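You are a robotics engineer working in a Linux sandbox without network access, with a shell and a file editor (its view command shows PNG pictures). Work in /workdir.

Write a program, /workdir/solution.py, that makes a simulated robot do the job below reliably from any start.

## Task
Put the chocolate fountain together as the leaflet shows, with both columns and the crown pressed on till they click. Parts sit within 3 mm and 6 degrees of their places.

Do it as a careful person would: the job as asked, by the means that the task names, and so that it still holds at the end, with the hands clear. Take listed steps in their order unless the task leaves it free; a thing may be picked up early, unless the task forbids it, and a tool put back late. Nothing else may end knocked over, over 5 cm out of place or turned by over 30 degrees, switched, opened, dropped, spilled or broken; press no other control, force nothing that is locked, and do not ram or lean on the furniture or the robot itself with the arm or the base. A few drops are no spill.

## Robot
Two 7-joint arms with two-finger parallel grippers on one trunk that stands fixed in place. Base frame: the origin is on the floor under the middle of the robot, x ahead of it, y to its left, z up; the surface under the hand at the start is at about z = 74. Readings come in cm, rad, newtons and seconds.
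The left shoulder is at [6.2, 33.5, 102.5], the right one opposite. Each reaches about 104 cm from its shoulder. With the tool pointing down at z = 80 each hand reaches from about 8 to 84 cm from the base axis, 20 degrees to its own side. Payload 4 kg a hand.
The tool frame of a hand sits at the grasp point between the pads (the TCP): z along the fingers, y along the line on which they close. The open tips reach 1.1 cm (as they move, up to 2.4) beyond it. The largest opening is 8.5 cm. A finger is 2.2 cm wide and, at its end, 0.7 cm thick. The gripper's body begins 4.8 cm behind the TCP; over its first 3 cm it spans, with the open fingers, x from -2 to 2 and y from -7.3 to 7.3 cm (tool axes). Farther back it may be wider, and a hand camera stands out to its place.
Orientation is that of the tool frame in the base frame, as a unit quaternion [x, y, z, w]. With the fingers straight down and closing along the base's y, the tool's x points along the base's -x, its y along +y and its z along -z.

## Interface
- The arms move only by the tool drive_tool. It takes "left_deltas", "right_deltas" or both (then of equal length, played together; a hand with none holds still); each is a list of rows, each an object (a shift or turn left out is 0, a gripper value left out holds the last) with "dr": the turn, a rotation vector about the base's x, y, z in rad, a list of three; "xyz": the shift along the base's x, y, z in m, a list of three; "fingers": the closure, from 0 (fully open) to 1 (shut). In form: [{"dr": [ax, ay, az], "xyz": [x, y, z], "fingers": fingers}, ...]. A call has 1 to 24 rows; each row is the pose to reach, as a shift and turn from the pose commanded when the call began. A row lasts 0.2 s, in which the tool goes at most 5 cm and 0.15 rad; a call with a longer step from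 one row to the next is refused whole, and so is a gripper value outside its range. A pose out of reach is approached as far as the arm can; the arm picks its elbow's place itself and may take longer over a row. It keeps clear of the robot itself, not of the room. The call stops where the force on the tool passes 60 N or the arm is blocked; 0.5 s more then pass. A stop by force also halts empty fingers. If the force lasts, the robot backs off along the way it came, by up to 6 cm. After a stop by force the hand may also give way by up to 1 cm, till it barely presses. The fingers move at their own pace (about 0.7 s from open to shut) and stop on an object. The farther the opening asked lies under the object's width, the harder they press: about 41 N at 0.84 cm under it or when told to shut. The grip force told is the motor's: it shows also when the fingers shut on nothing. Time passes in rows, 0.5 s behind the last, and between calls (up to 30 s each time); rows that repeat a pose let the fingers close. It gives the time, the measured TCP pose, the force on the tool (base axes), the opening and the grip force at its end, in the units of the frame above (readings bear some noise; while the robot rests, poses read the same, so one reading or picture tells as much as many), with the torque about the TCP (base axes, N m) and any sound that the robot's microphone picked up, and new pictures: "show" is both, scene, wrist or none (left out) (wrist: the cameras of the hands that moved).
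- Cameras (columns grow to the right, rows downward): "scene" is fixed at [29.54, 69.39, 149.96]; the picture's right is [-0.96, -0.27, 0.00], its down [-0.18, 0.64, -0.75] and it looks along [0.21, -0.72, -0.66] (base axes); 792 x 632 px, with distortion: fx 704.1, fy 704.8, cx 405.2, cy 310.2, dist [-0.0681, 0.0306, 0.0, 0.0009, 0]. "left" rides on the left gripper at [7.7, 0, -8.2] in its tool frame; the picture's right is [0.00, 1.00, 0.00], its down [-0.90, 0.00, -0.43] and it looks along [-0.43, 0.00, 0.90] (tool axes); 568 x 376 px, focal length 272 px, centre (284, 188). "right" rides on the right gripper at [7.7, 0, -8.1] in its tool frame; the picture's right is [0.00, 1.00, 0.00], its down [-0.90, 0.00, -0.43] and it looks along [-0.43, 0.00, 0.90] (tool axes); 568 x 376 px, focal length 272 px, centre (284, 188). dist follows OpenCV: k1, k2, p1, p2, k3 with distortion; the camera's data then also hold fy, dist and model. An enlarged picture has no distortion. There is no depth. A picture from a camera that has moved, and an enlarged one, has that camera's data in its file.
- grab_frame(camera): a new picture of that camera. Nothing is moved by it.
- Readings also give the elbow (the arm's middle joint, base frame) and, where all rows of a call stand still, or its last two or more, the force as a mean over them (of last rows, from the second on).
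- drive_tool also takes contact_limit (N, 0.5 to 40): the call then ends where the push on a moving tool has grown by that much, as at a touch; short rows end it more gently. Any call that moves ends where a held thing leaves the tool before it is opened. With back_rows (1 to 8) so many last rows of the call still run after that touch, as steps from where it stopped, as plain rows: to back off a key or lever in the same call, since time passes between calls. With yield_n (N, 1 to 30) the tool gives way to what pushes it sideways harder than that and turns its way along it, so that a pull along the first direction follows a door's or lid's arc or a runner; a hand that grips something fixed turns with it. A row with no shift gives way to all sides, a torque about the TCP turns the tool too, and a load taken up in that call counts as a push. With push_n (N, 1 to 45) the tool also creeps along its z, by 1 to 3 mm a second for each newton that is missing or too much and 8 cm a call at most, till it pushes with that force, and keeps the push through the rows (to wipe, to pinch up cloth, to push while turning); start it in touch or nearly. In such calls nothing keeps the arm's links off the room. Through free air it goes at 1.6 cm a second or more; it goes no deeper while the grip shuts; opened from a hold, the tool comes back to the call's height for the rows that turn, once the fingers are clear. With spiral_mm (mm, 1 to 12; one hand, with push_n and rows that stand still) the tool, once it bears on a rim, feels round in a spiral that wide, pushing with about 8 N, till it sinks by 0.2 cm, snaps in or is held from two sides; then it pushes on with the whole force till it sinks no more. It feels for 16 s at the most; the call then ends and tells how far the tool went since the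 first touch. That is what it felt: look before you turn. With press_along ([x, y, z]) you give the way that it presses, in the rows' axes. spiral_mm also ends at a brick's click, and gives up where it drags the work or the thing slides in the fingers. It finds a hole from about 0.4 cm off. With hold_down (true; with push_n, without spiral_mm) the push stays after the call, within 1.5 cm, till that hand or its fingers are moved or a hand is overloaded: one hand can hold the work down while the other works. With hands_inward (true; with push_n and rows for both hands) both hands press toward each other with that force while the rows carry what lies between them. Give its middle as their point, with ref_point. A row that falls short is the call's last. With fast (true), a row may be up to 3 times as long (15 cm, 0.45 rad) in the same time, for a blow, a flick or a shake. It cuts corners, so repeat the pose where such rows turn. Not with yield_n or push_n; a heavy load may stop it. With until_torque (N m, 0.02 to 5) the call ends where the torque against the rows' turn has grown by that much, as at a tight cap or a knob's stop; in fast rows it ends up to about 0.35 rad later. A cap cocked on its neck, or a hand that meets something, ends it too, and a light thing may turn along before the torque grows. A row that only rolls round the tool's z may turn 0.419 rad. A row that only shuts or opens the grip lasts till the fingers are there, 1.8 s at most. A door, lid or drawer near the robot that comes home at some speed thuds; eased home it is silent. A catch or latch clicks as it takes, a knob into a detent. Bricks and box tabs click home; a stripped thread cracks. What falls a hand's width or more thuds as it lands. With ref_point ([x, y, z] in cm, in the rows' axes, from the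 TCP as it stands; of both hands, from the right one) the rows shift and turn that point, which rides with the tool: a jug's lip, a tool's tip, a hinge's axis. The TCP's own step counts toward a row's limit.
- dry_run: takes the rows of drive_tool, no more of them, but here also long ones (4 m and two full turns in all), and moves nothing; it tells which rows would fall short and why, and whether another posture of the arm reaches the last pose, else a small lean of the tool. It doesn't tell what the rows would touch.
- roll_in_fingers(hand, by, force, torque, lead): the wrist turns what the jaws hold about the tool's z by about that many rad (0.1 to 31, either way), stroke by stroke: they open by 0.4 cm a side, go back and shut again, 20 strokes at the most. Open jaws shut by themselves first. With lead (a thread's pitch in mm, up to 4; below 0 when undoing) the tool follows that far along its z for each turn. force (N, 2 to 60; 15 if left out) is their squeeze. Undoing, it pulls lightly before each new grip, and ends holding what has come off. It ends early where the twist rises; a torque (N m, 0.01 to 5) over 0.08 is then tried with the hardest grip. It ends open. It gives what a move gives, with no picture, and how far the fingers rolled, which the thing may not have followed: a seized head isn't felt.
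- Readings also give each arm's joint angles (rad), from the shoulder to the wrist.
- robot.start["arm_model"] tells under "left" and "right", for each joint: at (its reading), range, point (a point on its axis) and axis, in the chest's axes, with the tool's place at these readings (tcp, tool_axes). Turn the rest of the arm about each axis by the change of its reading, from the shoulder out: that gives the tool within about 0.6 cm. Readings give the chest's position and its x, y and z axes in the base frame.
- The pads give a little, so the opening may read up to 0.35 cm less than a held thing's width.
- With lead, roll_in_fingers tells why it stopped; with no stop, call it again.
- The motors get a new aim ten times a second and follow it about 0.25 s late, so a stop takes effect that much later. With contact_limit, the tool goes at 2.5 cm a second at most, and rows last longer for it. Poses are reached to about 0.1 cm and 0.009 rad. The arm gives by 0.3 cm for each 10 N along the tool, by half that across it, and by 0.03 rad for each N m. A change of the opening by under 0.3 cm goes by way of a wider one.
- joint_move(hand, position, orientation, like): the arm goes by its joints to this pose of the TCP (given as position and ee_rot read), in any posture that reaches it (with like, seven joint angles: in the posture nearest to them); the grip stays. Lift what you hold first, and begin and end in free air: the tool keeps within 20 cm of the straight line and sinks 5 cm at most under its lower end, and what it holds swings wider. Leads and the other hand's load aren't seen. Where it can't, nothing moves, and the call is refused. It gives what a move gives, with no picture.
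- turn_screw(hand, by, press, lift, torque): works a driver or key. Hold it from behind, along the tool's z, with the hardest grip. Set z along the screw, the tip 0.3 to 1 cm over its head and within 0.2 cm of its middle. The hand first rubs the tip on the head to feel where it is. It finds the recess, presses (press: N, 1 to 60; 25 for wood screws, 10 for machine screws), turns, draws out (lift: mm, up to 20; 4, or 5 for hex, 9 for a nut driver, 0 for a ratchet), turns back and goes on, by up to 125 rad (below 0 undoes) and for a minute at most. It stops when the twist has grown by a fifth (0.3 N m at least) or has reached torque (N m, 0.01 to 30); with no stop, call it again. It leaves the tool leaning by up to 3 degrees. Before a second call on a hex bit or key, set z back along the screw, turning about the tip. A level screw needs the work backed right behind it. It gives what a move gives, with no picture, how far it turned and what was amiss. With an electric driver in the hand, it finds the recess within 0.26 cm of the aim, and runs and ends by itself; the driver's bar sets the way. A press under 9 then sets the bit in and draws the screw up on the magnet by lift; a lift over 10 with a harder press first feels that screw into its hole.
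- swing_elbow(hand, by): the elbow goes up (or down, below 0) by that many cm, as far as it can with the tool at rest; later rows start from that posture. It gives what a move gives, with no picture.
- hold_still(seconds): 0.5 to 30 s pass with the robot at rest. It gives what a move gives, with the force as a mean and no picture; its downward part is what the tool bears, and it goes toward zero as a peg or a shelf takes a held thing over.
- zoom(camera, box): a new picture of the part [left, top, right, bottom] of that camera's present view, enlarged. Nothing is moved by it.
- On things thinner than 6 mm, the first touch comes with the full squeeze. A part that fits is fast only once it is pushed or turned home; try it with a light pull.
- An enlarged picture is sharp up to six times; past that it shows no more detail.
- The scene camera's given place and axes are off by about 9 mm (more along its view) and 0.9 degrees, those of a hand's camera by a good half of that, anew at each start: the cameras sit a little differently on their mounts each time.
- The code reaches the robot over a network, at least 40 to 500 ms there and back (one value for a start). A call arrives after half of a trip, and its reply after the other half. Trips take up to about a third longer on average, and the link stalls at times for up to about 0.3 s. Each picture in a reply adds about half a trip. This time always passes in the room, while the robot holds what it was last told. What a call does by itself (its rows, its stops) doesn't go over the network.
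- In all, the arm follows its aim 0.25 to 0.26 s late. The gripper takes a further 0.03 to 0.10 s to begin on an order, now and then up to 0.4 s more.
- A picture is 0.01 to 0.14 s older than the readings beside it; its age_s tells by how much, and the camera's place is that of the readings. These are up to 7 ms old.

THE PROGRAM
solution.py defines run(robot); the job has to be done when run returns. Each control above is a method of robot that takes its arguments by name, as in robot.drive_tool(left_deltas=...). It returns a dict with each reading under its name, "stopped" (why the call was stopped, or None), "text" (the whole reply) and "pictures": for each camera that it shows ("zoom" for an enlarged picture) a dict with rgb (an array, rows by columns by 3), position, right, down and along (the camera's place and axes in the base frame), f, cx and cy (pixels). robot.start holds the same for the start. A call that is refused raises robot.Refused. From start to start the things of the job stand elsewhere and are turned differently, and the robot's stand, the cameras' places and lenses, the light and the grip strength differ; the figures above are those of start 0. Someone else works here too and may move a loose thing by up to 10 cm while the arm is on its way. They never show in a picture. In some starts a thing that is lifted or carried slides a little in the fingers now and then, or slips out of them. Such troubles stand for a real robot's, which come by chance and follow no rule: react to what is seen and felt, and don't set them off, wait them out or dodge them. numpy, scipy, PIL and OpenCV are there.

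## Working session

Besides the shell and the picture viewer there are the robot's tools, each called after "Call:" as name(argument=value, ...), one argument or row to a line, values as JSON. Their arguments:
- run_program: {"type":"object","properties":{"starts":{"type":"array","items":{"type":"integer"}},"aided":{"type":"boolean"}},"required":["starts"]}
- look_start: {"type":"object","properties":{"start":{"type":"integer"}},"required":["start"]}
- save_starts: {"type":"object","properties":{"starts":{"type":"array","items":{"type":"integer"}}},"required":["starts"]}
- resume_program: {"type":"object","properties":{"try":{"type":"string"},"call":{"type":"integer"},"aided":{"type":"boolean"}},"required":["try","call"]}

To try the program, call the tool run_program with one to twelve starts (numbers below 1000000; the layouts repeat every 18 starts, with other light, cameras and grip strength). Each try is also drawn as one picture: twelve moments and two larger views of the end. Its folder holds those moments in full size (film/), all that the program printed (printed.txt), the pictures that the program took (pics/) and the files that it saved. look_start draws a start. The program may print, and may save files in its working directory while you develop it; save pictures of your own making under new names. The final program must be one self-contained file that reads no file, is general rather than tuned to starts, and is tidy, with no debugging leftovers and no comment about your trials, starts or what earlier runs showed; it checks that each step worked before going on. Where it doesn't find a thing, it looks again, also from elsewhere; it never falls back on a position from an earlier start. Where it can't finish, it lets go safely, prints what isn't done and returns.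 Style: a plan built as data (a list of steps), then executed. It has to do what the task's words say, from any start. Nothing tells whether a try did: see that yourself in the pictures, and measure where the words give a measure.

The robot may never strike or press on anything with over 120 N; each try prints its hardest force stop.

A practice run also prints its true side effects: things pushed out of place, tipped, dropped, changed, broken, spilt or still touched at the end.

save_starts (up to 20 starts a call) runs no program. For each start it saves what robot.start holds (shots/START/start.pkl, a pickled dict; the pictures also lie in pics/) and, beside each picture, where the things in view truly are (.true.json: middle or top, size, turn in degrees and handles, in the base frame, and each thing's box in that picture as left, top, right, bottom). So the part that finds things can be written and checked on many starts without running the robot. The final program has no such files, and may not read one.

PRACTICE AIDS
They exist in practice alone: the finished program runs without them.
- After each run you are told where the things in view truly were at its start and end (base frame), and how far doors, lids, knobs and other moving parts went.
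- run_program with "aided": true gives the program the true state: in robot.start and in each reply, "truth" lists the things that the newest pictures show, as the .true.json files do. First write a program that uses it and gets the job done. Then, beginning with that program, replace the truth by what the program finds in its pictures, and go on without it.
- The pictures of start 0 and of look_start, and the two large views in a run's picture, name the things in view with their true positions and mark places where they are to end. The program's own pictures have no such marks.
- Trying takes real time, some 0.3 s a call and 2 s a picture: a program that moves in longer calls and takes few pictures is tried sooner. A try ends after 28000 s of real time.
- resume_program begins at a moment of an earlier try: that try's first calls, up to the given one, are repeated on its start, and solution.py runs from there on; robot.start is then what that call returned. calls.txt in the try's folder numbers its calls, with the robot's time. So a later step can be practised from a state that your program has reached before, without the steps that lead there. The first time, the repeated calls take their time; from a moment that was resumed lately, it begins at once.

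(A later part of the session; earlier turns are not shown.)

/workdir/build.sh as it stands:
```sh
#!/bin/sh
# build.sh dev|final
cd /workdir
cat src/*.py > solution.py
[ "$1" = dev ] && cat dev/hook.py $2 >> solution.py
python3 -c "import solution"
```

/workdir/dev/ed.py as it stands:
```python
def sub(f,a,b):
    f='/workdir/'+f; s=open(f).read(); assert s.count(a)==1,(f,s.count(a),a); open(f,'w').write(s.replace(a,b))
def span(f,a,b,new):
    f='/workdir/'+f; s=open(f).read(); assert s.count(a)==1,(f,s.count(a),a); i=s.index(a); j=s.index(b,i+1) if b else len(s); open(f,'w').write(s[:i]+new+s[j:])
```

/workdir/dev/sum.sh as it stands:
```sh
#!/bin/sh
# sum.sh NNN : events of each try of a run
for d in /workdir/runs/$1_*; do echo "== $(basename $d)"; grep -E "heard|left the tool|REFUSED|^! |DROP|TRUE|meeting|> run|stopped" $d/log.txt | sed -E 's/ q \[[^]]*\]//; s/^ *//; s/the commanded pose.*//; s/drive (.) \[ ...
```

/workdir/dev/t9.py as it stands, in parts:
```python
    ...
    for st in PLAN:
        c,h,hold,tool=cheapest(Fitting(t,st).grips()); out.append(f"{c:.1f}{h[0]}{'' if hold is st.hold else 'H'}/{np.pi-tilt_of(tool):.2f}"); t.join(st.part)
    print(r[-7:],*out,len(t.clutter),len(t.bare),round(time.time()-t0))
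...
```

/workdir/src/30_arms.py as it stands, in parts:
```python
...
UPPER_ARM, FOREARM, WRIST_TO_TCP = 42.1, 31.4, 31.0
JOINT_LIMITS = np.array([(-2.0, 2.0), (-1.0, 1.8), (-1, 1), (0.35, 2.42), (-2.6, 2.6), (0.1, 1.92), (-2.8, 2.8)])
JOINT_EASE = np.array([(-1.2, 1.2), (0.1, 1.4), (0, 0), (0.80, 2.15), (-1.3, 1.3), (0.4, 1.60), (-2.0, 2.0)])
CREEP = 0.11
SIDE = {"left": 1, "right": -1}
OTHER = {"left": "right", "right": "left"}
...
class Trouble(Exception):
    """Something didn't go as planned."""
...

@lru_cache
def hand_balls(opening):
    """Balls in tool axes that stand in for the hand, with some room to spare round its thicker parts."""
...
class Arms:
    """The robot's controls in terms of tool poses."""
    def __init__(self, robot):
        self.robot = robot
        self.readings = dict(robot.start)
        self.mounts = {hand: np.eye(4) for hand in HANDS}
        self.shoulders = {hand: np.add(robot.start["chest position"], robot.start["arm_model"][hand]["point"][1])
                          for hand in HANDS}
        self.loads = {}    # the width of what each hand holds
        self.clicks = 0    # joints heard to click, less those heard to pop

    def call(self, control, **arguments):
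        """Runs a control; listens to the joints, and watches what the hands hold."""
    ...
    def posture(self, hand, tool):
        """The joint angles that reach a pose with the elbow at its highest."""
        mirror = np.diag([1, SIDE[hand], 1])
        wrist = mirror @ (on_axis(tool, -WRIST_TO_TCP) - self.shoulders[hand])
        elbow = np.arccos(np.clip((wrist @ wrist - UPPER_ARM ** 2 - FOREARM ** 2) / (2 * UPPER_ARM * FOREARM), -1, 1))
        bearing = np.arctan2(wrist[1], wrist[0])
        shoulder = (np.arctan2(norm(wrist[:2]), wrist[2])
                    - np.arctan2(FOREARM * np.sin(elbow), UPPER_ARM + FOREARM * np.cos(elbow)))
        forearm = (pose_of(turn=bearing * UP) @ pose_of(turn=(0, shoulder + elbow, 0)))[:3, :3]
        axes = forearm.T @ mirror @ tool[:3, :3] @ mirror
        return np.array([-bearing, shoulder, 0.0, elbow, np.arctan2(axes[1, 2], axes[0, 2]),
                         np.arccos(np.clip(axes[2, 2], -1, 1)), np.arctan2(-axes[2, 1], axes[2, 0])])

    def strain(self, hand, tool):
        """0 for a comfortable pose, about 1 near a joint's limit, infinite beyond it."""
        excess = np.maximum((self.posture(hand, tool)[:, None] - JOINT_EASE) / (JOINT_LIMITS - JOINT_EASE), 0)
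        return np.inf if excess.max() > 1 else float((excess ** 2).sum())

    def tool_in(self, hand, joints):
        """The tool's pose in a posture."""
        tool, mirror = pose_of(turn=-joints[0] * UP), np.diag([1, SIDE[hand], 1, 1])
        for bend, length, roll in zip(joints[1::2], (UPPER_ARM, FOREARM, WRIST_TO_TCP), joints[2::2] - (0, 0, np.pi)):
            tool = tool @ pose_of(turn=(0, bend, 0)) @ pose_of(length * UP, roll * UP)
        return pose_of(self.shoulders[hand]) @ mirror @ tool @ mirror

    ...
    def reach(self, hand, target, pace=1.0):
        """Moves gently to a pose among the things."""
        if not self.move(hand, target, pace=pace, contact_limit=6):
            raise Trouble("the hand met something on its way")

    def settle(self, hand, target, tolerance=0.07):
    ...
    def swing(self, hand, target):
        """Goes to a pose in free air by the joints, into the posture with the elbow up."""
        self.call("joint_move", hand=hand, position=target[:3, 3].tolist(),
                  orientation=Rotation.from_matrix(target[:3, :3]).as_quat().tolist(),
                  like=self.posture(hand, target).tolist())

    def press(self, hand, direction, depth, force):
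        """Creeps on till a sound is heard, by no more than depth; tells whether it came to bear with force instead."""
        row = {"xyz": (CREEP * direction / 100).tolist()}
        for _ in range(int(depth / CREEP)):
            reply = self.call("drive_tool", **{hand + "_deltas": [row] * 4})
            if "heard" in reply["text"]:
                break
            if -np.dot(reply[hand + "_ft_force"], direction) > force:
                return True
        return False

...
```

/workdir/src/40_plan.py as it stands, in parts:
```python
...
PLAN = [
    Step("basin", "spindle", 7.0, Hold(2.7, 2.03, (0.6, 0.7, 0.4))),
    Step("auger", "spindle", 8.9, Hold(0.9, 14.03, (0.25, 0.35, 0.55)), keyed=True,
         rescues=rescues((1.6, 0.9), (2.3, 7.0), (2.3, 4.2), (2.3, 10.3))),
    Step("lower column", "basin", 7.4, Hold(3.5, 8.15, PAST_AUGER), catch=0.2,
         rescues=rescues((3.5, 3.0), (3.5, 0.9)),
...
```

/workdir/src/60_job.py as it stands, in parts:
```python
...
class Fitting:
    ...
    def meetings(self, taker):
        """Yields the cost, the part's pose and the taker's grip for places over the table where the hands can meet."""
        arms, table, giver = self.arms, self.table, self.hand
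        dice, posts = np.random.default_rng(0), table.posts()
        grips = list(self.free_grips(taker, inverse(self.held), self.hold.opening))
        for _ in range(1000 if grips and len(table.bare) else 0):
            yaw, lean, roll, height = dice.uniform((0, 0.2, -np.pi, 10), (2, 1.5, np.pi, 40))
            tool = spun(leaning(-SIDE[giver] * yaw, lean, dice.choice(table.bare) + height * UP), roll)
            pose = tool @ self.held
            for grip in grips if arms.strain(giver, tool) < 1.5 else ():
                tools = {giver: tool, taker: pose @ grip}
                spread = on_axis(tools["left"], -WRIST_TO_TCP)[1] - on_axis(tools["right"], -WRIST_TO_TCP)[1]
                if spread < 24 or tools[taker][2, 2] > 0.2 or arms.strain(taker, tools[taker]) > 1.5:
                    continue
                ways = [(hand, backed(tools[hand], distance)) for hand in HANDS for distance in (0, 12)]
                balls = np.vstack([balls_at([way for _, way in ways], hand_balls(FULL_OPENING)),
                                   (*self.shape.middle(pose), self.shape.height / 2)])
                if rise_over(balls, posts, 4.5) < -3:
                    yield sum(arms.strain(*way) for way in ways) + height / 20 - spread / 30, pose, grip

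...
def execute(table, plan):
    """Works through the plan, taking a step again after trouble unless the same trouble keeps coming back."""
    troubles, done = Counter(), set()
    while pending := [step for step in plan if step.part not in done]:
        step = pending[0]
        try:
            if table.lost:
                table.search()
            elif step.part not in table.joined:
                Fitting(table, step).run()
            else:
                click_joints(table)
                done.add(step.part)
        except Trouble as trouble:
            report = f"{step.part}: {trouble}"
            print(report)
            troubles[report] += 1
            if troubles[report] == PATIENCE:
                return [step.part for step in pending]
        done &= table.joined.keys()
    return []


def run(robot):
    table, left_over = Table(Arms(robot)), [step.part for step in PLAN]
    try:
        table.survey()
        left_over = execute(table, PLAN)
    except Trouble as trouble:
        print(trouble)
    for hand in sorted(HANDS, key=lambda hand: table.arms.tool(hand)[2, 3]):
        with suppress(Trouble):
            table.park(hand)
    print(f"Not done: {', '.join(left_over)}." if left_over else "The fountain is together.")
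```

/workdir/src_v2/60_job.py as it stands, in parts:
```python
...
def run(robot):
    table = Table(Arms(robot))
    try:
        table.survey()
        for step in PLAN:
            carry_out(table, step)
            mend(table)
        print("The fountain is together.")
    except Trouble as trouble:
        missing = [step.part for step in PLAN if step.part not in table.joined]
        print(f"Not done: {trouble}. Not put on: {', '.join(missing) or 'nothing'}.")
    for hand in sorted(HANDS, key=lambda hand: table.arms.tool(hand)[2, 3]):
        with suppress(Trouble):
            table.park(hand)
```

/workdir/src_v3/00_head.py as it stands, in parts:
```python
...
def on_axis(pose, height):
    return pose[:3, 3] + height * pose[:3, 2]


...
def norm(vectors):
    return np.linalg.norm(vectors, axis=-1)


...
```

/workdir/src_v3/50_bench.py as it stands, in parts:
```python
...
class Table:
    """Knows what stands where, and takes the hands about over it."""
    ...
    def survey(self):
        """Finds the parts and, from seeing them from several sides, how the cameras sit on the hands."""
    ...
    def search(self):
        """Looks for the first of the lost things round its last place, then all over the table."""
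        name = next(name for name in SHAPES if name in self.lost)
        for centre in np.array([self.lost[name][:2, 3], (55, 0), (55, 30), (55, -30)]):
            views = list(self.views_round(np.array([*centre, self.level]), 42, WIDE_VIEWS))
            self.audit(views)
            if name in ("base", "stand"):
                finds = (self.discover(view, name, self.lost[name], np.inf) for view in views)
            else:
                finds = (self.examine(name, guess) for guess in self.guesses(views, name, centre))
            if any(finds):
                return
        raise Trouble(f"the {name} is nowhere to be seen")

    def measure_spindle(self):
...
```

```bash
cd /workdir && python3 - <<'E'
exec(open('dev/ed.py').read())
f='src/30_arms.py'
sub(f,'CREEP = 0.11\n','WRIST_LIMIT, WRIST_EASE = 5.0, 13.0    # how far ahead of the trunk\'s middle the wrist has to stay, and likes to\nCREEP = 0.11\n')
sub(f,'''@lru_cache
def hand_balls''','''def wrist_of(tool):
    return on_axis(tool, -WRIST_TO_TCP)


@lru_cache
def hand_balls''')
sub(f,'''        self.loads = {}    # the width of what each hand holds
        self.clicks = 0    # joints heard to click, less those heard to pop
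''','''        self.loads = {}      # the width of what each hand holds
        self.clicks = 0      # joints heard to click, less those heard to pop
        self.shunned = []    # tool poses that couldn't be reached
''')
sub(f,'(on_axis(tool, -WRIST_TO_TCP) - self.shoulders[hand])','(wrist_of(tool) - self.shoulders[hand])')
span(f,'    def strain(','    def tool_in(','''    def strain(self, hand, tool):
        """0 for a comfortable pose, about 1 near a limit or a shunned pose, infinite beyond a limit."""
        wrist = wrist_of(tool)
        excess = np.append((self.posture(hand, tool)[:, None] - JOINT_EASE) / (JOINT_LIMITS - JOINT_EASE),
                           (wrist[0] - WRIST_EASE) / (WRIST_LIMIT - WRIST_EASE)).clip(0)
        shunned = sum(norm((wrist_of(pose) - wrist)[:2]) < 6 for pose in self.shunned)
        return np.inf if excess.max() > 1 else float((excess ** 2).sum() + shunned)

''')
sub(f,'''contact_limit=6):
            raise''','''contact_limit=6):
            self.shunned.append(target)
            raise''')
span(f,'        self.call("joint_move"','    def press(','''        try:
            self.call("joint_move", hand=hand, position=target[:3, 3].tolist(),
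                      orientation=Rotation.from_matrix(target[:3, :3]).as_quat().tolist(),
                      like=self.posture(hand, target).tolist())
        except Trouble:
            self.shunned.append(target)
            raise

''')
f='src/60_job.py'
sub(f,'on_axis(tools["left"], -WRIST_TO_TCP)[1] - on_axis(tools["right"], -WRIST_TO_TCP)[1]','(wrist_of(tools["left"]) - wrist_of(tools["right"]))[1]')
sub(f,'''            if table.lost:
''','''            if not table.places:
                table.survey()
            elif table.lost:
''')
span(f,'    table, left_over = Table','    for hand in sorted','''    table = Table(Arms(robot))
    left_over = execute(table, PLAN)
''')
f='src/50_bench.py'
sub(f,'''        raise Trouble(f"the {name} is nowhere to be seen")
''','''        if name != "stand":
            raise Trouble(f"the {name} is nowhere to be seen")
        del self.lost[name]
''')
E
sed -i 's/cheapest(Fitting(t,st).grips())/Fitting(t,st).best_grip()/' dev/t9.py; python3 dev/t9.py; ./build.sh dev dev/drop.py
```

```text
start10 0.3l/0.60 0.0l/0.25 0.9l/0.60 0.2r/0.60 0.4l/0.60 1.0r/0.60 0.8r/0.60 0.3r/0.60 544 2344 9
start12 0.1l/0.60 0.1l/0.25 0.4l/0.60 0.1r/0.60 0.0r/0.60 0.6r/0.60 0.3r/0.60 0.2r/0.60 446 2272 8
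start14 0.4l/0.60 0.0l/0.25 0.8l/0.60 0.2r/0.60 1.0l/0.60 1.0r/0.60 0.3l/0.60 0.3r/0.60 509 2279 9
start15 0.6l/0.60 0.0l/0.25 0.2l/0.60 0.5r/0.60 1.1l/0.60 0.9r/0.60 0.8l/0.60 0.1r/0.60 491 2363 9
start16 0.2l/0.60 0.0l/0.25 0.5l/0.60 0.2l/0.60 0.8l/0.60 1.0r/0.60 0.1l/0.60 0.5r/0.60 443 2306 9
start17 0.3l/0.60 0.1r/0.25 0.3l/0.60 0.1r/0.60 0.3l/0.60 0.6r/0.60 0.7r/0.60 0.0r/0.60 493 2295 9
start23 0.1l/0.60 0.0l/0.25 0.1l/0.60 0.0r/0.60 0.0l/0.60 0.1r/0.60 0.3l/0.75 0.1r/0.60 269 2166 5
start27 0.5l/0.60 0.0l/0.25 0.3l/0.60 0.4r/0.60 1.5l/0.60 1.0r/0.60 1.3r/0.60 0.1r/0.60 471 2166 10
start29 0.1l/0.60 0.0l/0.25 0.4l/0.60 0.3l/0.60 0.9l/0.60 1.1r/0.60 0.2l/0.60 0.6r/0.60 425 2506 8
start31 0.7l/0.60 0.3l/0.25 1.4l/0.60 0.5r/0.60 0.9l/0.60 1.9r/0.52 1.1l/0.60 0.1r/0.60 477 2370 9
1.0762136138840503 7.105427357601002e-15 2.3247361524558414
```

Call:
run_program(
  starts=[64,65,66,67,69,71],
  aided=true,
)

```text
start 64: the program ran to its end; ended at 1564 s after 755 calls; force stops 0; side effects: none; picture: runs/035_start64/film.png
truly, at the start (base frame, cm): fountain base middle [58.2, -1.7, 79.1], turned -177.0 degrees; fountain basin middle [60.7, 18.0, 76.0], turned -98.0 degrees; fountain auger middle [44.6, 3.6, 82.7], turned -95.0 degrees; large fountain tier middle [63.7, -21.5, 75.6], turned -93.0 degrees; middle fountain tier middle [45.0, -37.1, 76.0], turned -104.0 degrees; small fountain tier middle [45.9, -21.6, 75.2], turned -56.0 degrees; lower fountain column middle [41.4, 27.9, 78.7], turned 47.0 degrees; upper fountain column middle [53.3, 34.9, 77.9], turned 146.0 degrees; fountain crown middle [60.2, -40.0, 75.3], turned 78.0 degrees; peg stand middle [44.6, 3.6, 75.4], turned -95.0 degrees; fountain leaflet middle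 [82.2, -2.2, 87.3], turned -90.0 degrees
truly, at the end (base frame, cm): fountain base middle [58.2, -1.7, 79.1], turned -177.0 degrees; fountain basin middle [58.2, -2.0, 83.0], turned -134.0 degrees; fountain auger middle [58.2, -2.0, 90.2], turned 5.0 degrees; large fountain tier middle [58.3, -2.0, 86.8], turned -129.0 degrees; middle fountain tier middle [58.2, -2.0, 92.0], turned -158.0 degrees; small fountain tier middle [58.2, -2.0, 94.4], turned 22.0 degrees; lower fountain column middle [58.2, -2.0, 86.2], turned -111.0 degrees; upper fountain column middle [58.2, -2.0, 93.3], turned 93.0 degrees; fountain crown middle [58.2, -2.0, 97.3], turned 172.0 degrees; toadstool biscuit middle [53.7, 54.5, 77.9], turned -90.0 degrees; short fir biscuit middle [58.7, 54.5, 78.7], turned -90.0 degrees; pointed fir biscuit middle [63.7, 54.5, 79.5], turned -90.0 degrees; wafer roll middle [48.7, 54.5, 76.3], turned -90.0 degrees; toadstool lock pin middle [54.8, -77.1, 77.0], turned -90.0 degrees; short biscuit rack middle [56.2, 54.5, 75.0], turned -90.0 degrees; gingerbread roof panel middle [47.7, 69.8, 75.1], turned -90.0 degrees
basin: the basin isn't where it was
auger: dev drop
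lower column: dev drop
upper column: dev drop
crown: dev drop
The fountain is together.

start 65: the program ran to its end; ended at 1451 s after 615 calls; force stops 0; side effects: none; picture: runs/035_start65/film.png
truly, at the start (base frame, cm): fountain base middle [65.6, 14.4, 79.1], turned 95.0 degrees; fountain basin middle [68.9, 48.3, 76.0], turned 22.0 degrees; fountain auger middle [63.8, 29.3, 82.7], turned -105.0 degrees; large fountain tier middle [61.6, -10.1, 75.6], turned -93.0 degrees; middle fountain tier middle [51.6, -24.6, 76.0], turned -10.0 degrees; small fountain tier middle [48.9, -6.0, 75.2], turned 14.0 degrees; lower fountain column middle [46.7, 14.2, 78.7], turned 148.0 degrees; upper fountain column middle [43.5, 33.1, 77.9], turned -22.0 degrees; fountain crown middle [67.1, -29.1, 75.3], turned -112.0 degrees; peg stand middle [63.8, 29.3, 75.4], turned -105.0 degrees
truly, at the end (base frame, cm): fountain base middle [65.6, 14.4, 79.1], turned 95.0 degrees; fountain basin middle [65.4, 14.4, 83.0], turned 50.0 degrees; fountain auger middle [65.4, 14.4, 90.2], turned -87.0 degrees; large fountain tier middle [61.6, -10.1, 75.6], turned -93.0 degrees; middle fountain tier middle [51.6, -24.6, 76.0], turned -10.0 degrees; small fountain tier middle [48.9, -6.0, 75.2], turned 14.0 degrees; upper fountain column middle [43.5, 33.1, 77.9], turned -22.0 degrees; fountain crown middle [67.1, -29.1, 75.3], turned -112.0 degrees; toadstool lock pin middle [59.8, -62.1, 77.0], turned -90.0 degrees; toadstool biscuit middle [58.7, 69.5, 77.9], turned -90.0 degrees; wafer roll middle [53.7, 69.5, 76.3], turned -90.0 degrees; short fir biscuit middle [63.7, 69.5, 78.7], turned -90.0 degrees; pin block middle [59.8, -62.1, 75.7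], turned -90.0 degrees; pointed fir biscuit middle [68.7, 69.5, 79.5], turned -90.0 degrees; short biscuit rack middle [61.2, 69.5, 75.0], turned -90.0 degrees
auger: dev drop
lower column: dev drop
lower column: the base isn't where it was
lower column: the base isn't where it was
lower column: the base isn't where it was
lower column: it slipped out of the fingers
lower column: the lower column is nowhere to be seen
Not done: lower column, large tier, upper column, middle tier, small tier, crown.

start 66: the program ran to its end; ended at 1811 s after 1001 calls; force stops 0; side effects: none; picture: runs/035_start66/film.png
truly, at the start (base frame, cm): fountain base middle [66.8, -3.4, 79.1], turned -88.0 degrees; fountain basin middle [73.2, 25.7, 76.0], turned -55.0 degrees; fountain auger middle [53.3, 15.1, 82.7], turned -99.0 degrees; large fountain tier middle [73.7, -22.0, 75.6], turned -90.0 degrees; middle fountain tier middle [52.7, -31.8, 76.0], turned -170.0 degrees; small fountain tier middle [59.0, -18.6, 75.2], turned 144.0 degrees; lower fountain column middle [52.4, 32.2, 78.7], turned 17.0 degrees; upper fountain column middle [53.6, 0.7, 77.9], turned -101.0 degrees; fountain crown middle [62.0, -42.7, 75.3], turned 164.0 degrees; peg stand middle [53.3, 15.1, 75.4], turned -99.0 degrees
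truly, at the end (base frame, cm): fountain base middle [66.8, -3.4, 79.1], turned -88.0 degrees; fountain basin middle [67.1, -3.4, 83.0], turned -85.0 degrees; fountain auger middle [67.1, -3.4, 90.2], turned -84.0 degrees; large fountain tier middle [67.2, -3.4, 86.8], turned -122.0 degrees; middle fountain tier middle [67.1, -3.4, 92.0], turned -88.0 degrees; small fountain tier middle [67.1, -3.4, 94.4], turned 95.0 degrees; lower fountain column middle [67.1, -3.4, 86.2], turned -98.0 degrees; upper fountain column middle [67.1, -3.4, 93.3], turned 17.0 degrees; fountain crown middle [67.1, -3.4, 97.3], turned 125.0 degrees; toadstool biscuit middle [63.7, 54.5, 77.9], turned -90.0 degrees; wafer roll middle [58.7, 54.5, 76.3], turned -90.0 degrees; short fir biscuit middle [68.7, 54.5, 78.7], turned -90.0 degrees; gingerbread roof panel middle [57.7, 69.8, 75.1], turned -90.0 degrees; toadstool lock pin middle [64.8, -77.1, 77.0], turned -90.0 degrees; pointed fir biscuit middle [73.7, 54.5, 79.5], turned -90.0 degrees; short biscuit rack middle [66.2, 54.5, 75.0], turned -90.0 degrees
auger: dev drop
lower column: dev drop
upper column: dev drop
crown: dev drop
The fountain is together.

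start 67: the program ran to its end; ended at 915 s after 443 calls; force stops 0; side effects: cf lower on the floor; picture: runs/035_start67/film.png
truly, at the start (base frame, cm): fountain base middle [40.6, -2.3, 79.1], turned 89.0 degrees; fountain basin middle [52.0, 17.3, 76.0], turned 1.0 degrees; fountain auger middle [33.1, 15.3, 82.7], turned -75.0 degrees; large fountain tier middle [55.0, -19.5, 75.6], turned -86.0 degrees; middle fountain tier middle [34.5, -35.1, 76.0], turned 100.0 degrees; small fountain tier middle [39.2, -20.4, 75.2], turned 28.0 degrees; lower fountain column middle [33.7, 26.3, 78.7], turned 164.0 degrees; upper fountain column middle [44.2, 32.2, 77.9], turned -46.0 degrees; fountain crown middle [71.3, -33.0, 75.3], turned 114.0 degrees; peg stand middle [33.1, 15.3, 75.4], turned -75.0 degrees; fountain leaflet middle [73.6, -3.0, 87.3], turned -90.0 degrees
truly, at the end (base frame, cm): fountain base middle [40.6, -2.3, 79.1], turned 89.0 degrees; fountain basin middle [40.3, -2.3, 83.0], turned -50.0 degrees; fountain auger middle [40.4, -2.3, 90.2], turned 179.0 degrees; large fountain tier middle [55.0, -19.5, 75.6], turned -86.0 degrees; middle fountain tier middle [34.5, -35.1, 76.0], turned 100.0 degrees; upper fountain column middle [44.2, 32.2, 77.9], turned -46.0 degrees; fountain crown middle [71.3, -33.0, 75.3], turned 114.0 degrees; pointed fir biscuit middle [53.7, 54.5, 79.5], turned -90.0 degrees; short fir biscuit middle [48.7, 54.5, 78.7], turned -90.0 degrees; toadstool biscuit middle [43.7, 54.5, 77.9], turned -90.0 degrees; short biscuit rack middle [46.2, 54.5, 75.0], turned -90.0 degrees; wafer roll middle [38.7, 54.5, 76.3], turned -90.0 degrees; toadstool lock pin middle [44.8, -77.1, 77.0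], turned -90.0 degrees; gingerbread roof panel middle [53.7, 69.8, 75.1], turned -90.0 degrees; pin block middle [44.8, -77.1, 75.7], turned -90.0 degrees; gingerbread roof panel middle [37.7, 69.8, 75.1], turned -90.0 degrees
auger: dev drop
auger: it doesn't sit square on the spindle
lower column: dev drop
lower column: the lower column is nowhere to be seen
Not done: lower column, large tier, upper column, middle tier, small tier, crown.

start 69: the program ran to its end; ended at 527 s after 275 calls; force stops 0; side effects: none; picture: runs/035_start69/film.png
truly, at the start (base frame, cm): fountain base middle [56.8, 3.8, 79.1], turned -62.0 degrees; fountain basin middle [56.1, 31.4, 76.0], turned -169.0 degrees; fountain auger middle [38.5, 12.1, 82.7], turned -107.0 degrees; large fountain tier middle [52.8, -17.1, 75.6], turned 155.0 degrees; middle fountain tier middle [46.0, -40.9, 76.0], turned 85.0 degrees; small fountain tier middle [35.7, -16.1, 75.2], turned -71.0 degrees; lower fountain column middle [40.1, -2.6, 78.7], turned -113.0 degrees; upper fountain column middle [38.8, 39.4, 77.9], turned -32.0 degrees; fountain crown middle [71.2, -36.7, 75.3], turned 167.0 degrees; peg stand middle [38.5, 12.1, 75.4], turned -107.0 degrees; fountain leaflet middle [78.6, -3.0, 87.3], turned -90.0 degrees
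truly, at the end (base frame, cm): fountain base middle [56.8, 3.8, 79.1], turned -62.0 degrees; fountain basin middle [57.0, 3.9, 83.0], turned 131.0 degrees; fountain auger middle [48.4, 3.5, 75.1], turned -176.0 degrees; large fountain tier middle [52.8, -17.1, 75.6], turned 155.0 degrees; middle fountain tier middle [46.0, -40.9, 76.0], turned 85.0 degrees; small fountain tier middle [35.7, -16.1, 75.2], turned -71.0 degrees; lower fountain column middle [40.1, -2.6, 78.7], turned -113.0 degrees; upper fountain column middle [38.8, 39.4, 77.9], turned -32.0 degrees; fountain crown middle [71.2, -36.7, 75.3], turned 167.0 degrees; short fir biscuit middle [53.7, 54.5, 78.7], turned -90.0 degrees; toadstool biscuit middle [48.7, 54.5, 77.9], turned -90.0 degrees; pointed fir biscuit middle [58.7, 54.5, 79.5], turned -90.0 degrees; wafer roll middle [43.7, 54.5, 76.3], turned -90.0 degrees; short biscuit rack middle [51.2, 54.5, 75.0], turned -90.0 degrees; toadstool lock pin middle [49.8, -77.1, 77.0], turned -90.0 degrees; gingerbread roof panel middle [42.7, 69.8, 75.1], turned -90.0 degrees
auger: dev drop
auger: no hand can grip it where it is
auger: no hand can grip it where it is
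auger: no hand can grip it where it is
auger: no hand can grip it where it is
Not done: auger, lower column, large tier, upper column, middle tier, small tier, crown.

start 71: the program ran to its end; ended at 1042 s after 479 calls; force stops 0; side effects: none; picture: runs/035_start71/film.png
truly, at the start (base frame, cm): fountain base middle [65.9, -7.8, 79.1], turned -59.0 degrees; fountain basin middle [68.3, 13.9, 76.0], turned -89.0 degrees; fountain auger middle [50.7, 6.5, 82.7], turned -90.0 degrees; large fountain tier middle [66.0, -26.5, 75.6], turned -98.0 degrees; middle fountain tier middle [51.0, -41.2, 76.0], turned -109.0 degrees; small fountain tier middle [47.7, -17.6, 75.2], turned 37.0 degrees; lower fountain column middle [54.9, 18.8, 78.7], turned 21.0 degrees; upper fountain column middle [43.3, -6.5, 77.9], turned 165.0 degrees; fountain crown middle [77.3, -44.5, 75.3], turned -168.0 degrees; peg stand middle [50.7, 6.5, 75.4], turned -90.0 degrees
truly, at the end (base frame, cm): fountain base middle [65.9, -7.8, 79.1], turned -59.0 degrees; fountain basin middle [66.1, -7.7, 83.0], turned -52.0 degrees; fountain auger middle [66.1, -7.7, 90.2], turned 121.0 degrees; large fountain tier middle [66.0, -26.5, 75.6], turned -98.0 degrees; middle fountain tier middle [51.0, -41.2, 76.0], turned -109.0 degrees; small fountain tier middle [47.7, -17.6, 75.2], turned 37.0 degrees; lower fountain column middle [69.1, -4.4, 84.9], turned -56.0 degrees; upper fountain column middle [43.3, -6.5, 77.9], turned 165.0 degrees; fountain crown middle [77.3, -44.5, 75.3], turned -168.0 degrees; short fir biscuit middle [63.7, 49.5, 78.7], turned -90.0 degrees; gingerbread roof panel middle [52.7, 64.8, 75.1], turned -90.0 degrees; pointed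 fir biscuit middle [68.7, 49.5, 79.5], turned -90.0 degrees; short biscuit rack middle [61.2, 49.5, 75.0], turned -90.0 degrees; toadstool lock pin middle [59.8, -82.1, 77.0], turned -90.0 degrees
auger: dev drop
auger: it doesn't sit square on the spindle
lower column: dev drop
lower column: no hand can grip it where it is
lower column: no hand can grip it where it is
lower column: no hand can grip it where it is
lower column: no hand can grip it where it is
Not done: lower column, large tier, upper column, middle tier, small tier, crown.
```

```bash
cd /workdir && ./build.sh dev; dev/sum.sh 035 | grep -v "REFUSED drive_tool Trouble('it slipped\|dev drop\|heard\|left the tool" | grep . | cut -c1-170
```

```text
== 035_start64
bas 
   ! run Trouble("the basin isn't where it was")
bas aug 
   DROP auger [ 53.58  -0.26 104.19]y-29.2t161.4
   TRUE auger ((53.500,-5.400,84.500),71,-100.000) FOUND [53.51 -5.38 84.49] [54.72  1.41 82.11]y-97.2t71.0
aug low 
   DROP lower column [ 52.73   4.34 103.97]y0.4t161.6
   TRUE lower column ((49.900,8.600,76.100),85,37.000) FOUND [49.86  8.57 76.18] [52.83  4.88 75.8 ]y35.7t85.5
low (snap#316) lar upp 
   DROP upper column [54.83 13.63 89.34]y-40.4t171.0
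   TRUE upper column ((53.500,15.900,77.900),0,140.000) FOUND [53.54 15.85 77.98] [53.53 15.84 74.05]y-1.5t0.1
upp 
(snap#508) mid 
(snap#620) sma cro 
   DROP crown [ 60.49 -27.64  81.11]y-32.5t174.6
   TRUE crown ((59.200,-26.700,75.300),0,104.000) FOUND [ 59.24 -26.69  75.35] [ 59.24 -26.69  74.05]y-1.4t0.0
cro (snap#747) 
== 035_start65
bas aug 
   DROP auger [ 63.48  21.   104.12]y-6.5t164.0
   TRUE auger ((66.400,30.300,76.400),77,-87.000) FOUND [66.49 30.28 76.45] [72.3  34.36 74.77]y-66.3t76.8
aug 
   meeting -0.854 [ 55.39 -10.45  85.84]y-43.4t35.1
low 
   DROP lower column [51.12 13.26 97.74]y14.2t135.4
   TRUE lower column ((51.000,24.000,76.100),85,-180.000) FOUND [51.08 23.96 76.12] [51.43 19.24 75.74]y3.3t85.4
low 
   #282 l [51.06 27.72 77.59] F [-0.7 -0.9 -0.1] w 3.400 g 26 | r9 TOUCH
   ! run Trouble("the base isn't where it was")
   TRUE base ((65.600,14.400,79.100),0,95.000) FOUND [65.4  14.36 79.15] [65.4  14.36 74.  ]y4.6t0.0
   TRUE lower column ((51.000,23.900,76.100),85,-180.000) FOUND [51.   23.92 76.15] [51.36 19.2  75.74]y3.4t85.0
low 
   ! run Trouble("the base isn't where it was")
   TRUE base ((65.600,14.400,79.100),0,95.000) FOUND [65.42 14.35 79.15] [65.42 14.35 74.  ]y4.6t0.0
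   TRUE lower column ((51.000,23.900,76.100),85,-179.000) FOUND [51.05 23.87 76.12] [51.41 19.15 75.73]y3.9t85.3
low 
   #406 l [51.3  27.56 77.73] F [ 0.5 -0.3 -0.4] w 3.420 g 26 | r9 TOUCH
   ! run Trouble("the base isn't where it was")
   TRUE base ((65.600,14.400,79.100),0,95.000) FOUND [65.38 14.38 79.15] [65.38 14.38 74.  ]y4.6t0.0
   TRUE lower column ((51.500,23.800,76.100),85,-179.000) FOUND [51.5  23.82 76.11] [51.81 19.1  75.73]y3.0t85.4
low 
   ! run Trouble('it slipped out of the fingers')
   ! search Trouble('the lower column is nowhere to be seen')
   TRUE lower column ((-12.000,19.900,6.700),86,111.000) FOUND
== 035_start66
bas aug 
   DROP auger [ 59.56   8.13 103.07]y-35.9t154.0
   TRUE auger ((53.500,4.000,75.100),90,-107.000) FOUND [53.52  4.07 75.22] [60.5   1.93 75.21]y-106.8t89.9
aug 
   meeting -0.673 [73.62 18.95 81.55]y-143.9t38.4
low 
   DROP lower column [63.3   5.97 99.92]y-12.3t136.5
   TRUE lower column ((63.500,9.900,76.100),85,-19.000) FOUND [63.53  9.92 76.2 ] [62.08  5.42 75.81]y-16.5t85.3
low (snap#329) lar upp 
   DROP upper column [ 58.75  -2.51 105.84]y0.0t149.2
   TRUE upper column ((65.300,16.700,76.000),94,-141.000) FOUND [65.27 16.69 76.07] [63.16 19.99 76.34]y36.5t94.0
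upp 
   meeting -0.437 [64.04 26.5  98.66]y-63.7t103.4
(snap#548) mid 
(snap#651) sma 
(snap#785) cro 
   DROP crown [ 63.48 -20.2   88.33]y23.4t151.2
   TRUE crown ((63.600,-19.700,75.300),0,155.000) FOUND [ 63.66 -19.69  75.37] [ 63.66 -19.69  74.07]y1.7t0.1
cro 
(snap#990) 
== 035_start67
bas aug 
   DROP auger [33.47 13.99 95.8 ]y6.2t153.8
   TRUE auger ((30.000,8.800,75.100),90,-77.000) FOUND [29.99  8.81 75.12] [37.1  10.46 75.13]y-76.9t90.1
aug 
   meeting -0.526 [ 50.94 -39.24  88.96]y162.7t40.5
   #205 l [40.33 -2.13 99.28] F [ 0.  -0.6 -0.5] w 0.880 g 42 | r7 TOUCH
   ! run Trouble("it doesn't sit square on the spindle")
aug low 
   DROP lower column [ 37.7    7.34 100.64]y18.7t164.4
   ! search Trouble('the lower column is nowhere to be seen')
   TRUE lower column ((-15.400,-109.600,2.100),85,-170.000) FOUND
== 035_start69
bas aug 
   DROP auger [40.94 10.63 95.87]y-39.8t163.9
   TRUE auger ((48.400,3.500,75.100),90,-176.000) FOUND [48.46  3.37 75.06] [48.03 10.66 75.05]y-176.4t89.9
aug 
   ! run Trouble('no hand can grip it where it is')
   TRUE auger ((48.400,3.500,75.100),90,-176.000) FOUND [48.46  3.38 75.07] [48.03 10.66 75.04]y2.3t89.8
aug 
   ! run Trouble('no hand can grip it where it is')
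   TRUE auger ((48.400,3.500,75.100),90,-176.000) FOUND [48.48  3.4  75.05] [48.04 10.69 75.04]y3.0t89.9
aug 
   ! run Trouble('no hand can grip it where it is')
   TRUE auger ((48.400,3.500,75.100),90,-176.000) FOUND [48.45  3.39 75.05] [48.01 10.67 75.05]y3.3t90.0
aug 
   ! run Trouble('no hand can grip it where it is')
== 035_start71
bas aug 
   DROP auger [ 61.47  -4.93 104.04]y0.2t160.6
   TRUE auger ((58.000,-7.100,85.400),64,92.000) FOUND [58.03 -7.13 85.42] [64.48 -6.02 82.19]y91.9t63.7
aug 
   ! run Trouble("it doesn't sit square on the spindle")
aug low 
   DROP lower column [ 62.2   -4.38 110.08]y-21.6t132.0
   TRUE lower column ((69.100,-4.300,84.900),66,-56.000) FOUND [69.11 -4.37 84.96] [64.78 -4.66 83.04]y16.5t66.2
   TRUE auger ((65.800,-7.200,90.200),5,121.000) FOUND [65.81 -7.19 90.26] [66.08 -7.73 82.99]y120.5t4.8
aug low 
   ! run Trouble('no hand can grip it where it is')
   TRUE lower column ((69.100,-4.400,84.900),66,-56.000) FOUND [69.1  -4.35 84.96] [64.77 -4.64 83.05]y-1.6t66.2
low 
   ! run Trouble('no hand can grip it where it is')
   TRUE lower column ((69.100,-4.400,84.900),66,-56.000) FOUND [69.08 -4.37 85.04] [64.75 -4.66 83.11]y16.5t66.1
low 
   ! run Trouble('no hand can grip it where it is')
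   TRUE lower column ((69.100,-4.400,84.900),66,-56.000) FOUND [69.09 -4.37 84.98] [64.75 -4.66 83.06]y13.3t66.1
low 
   ! run Trouble('no hand can grip it where it is')
```

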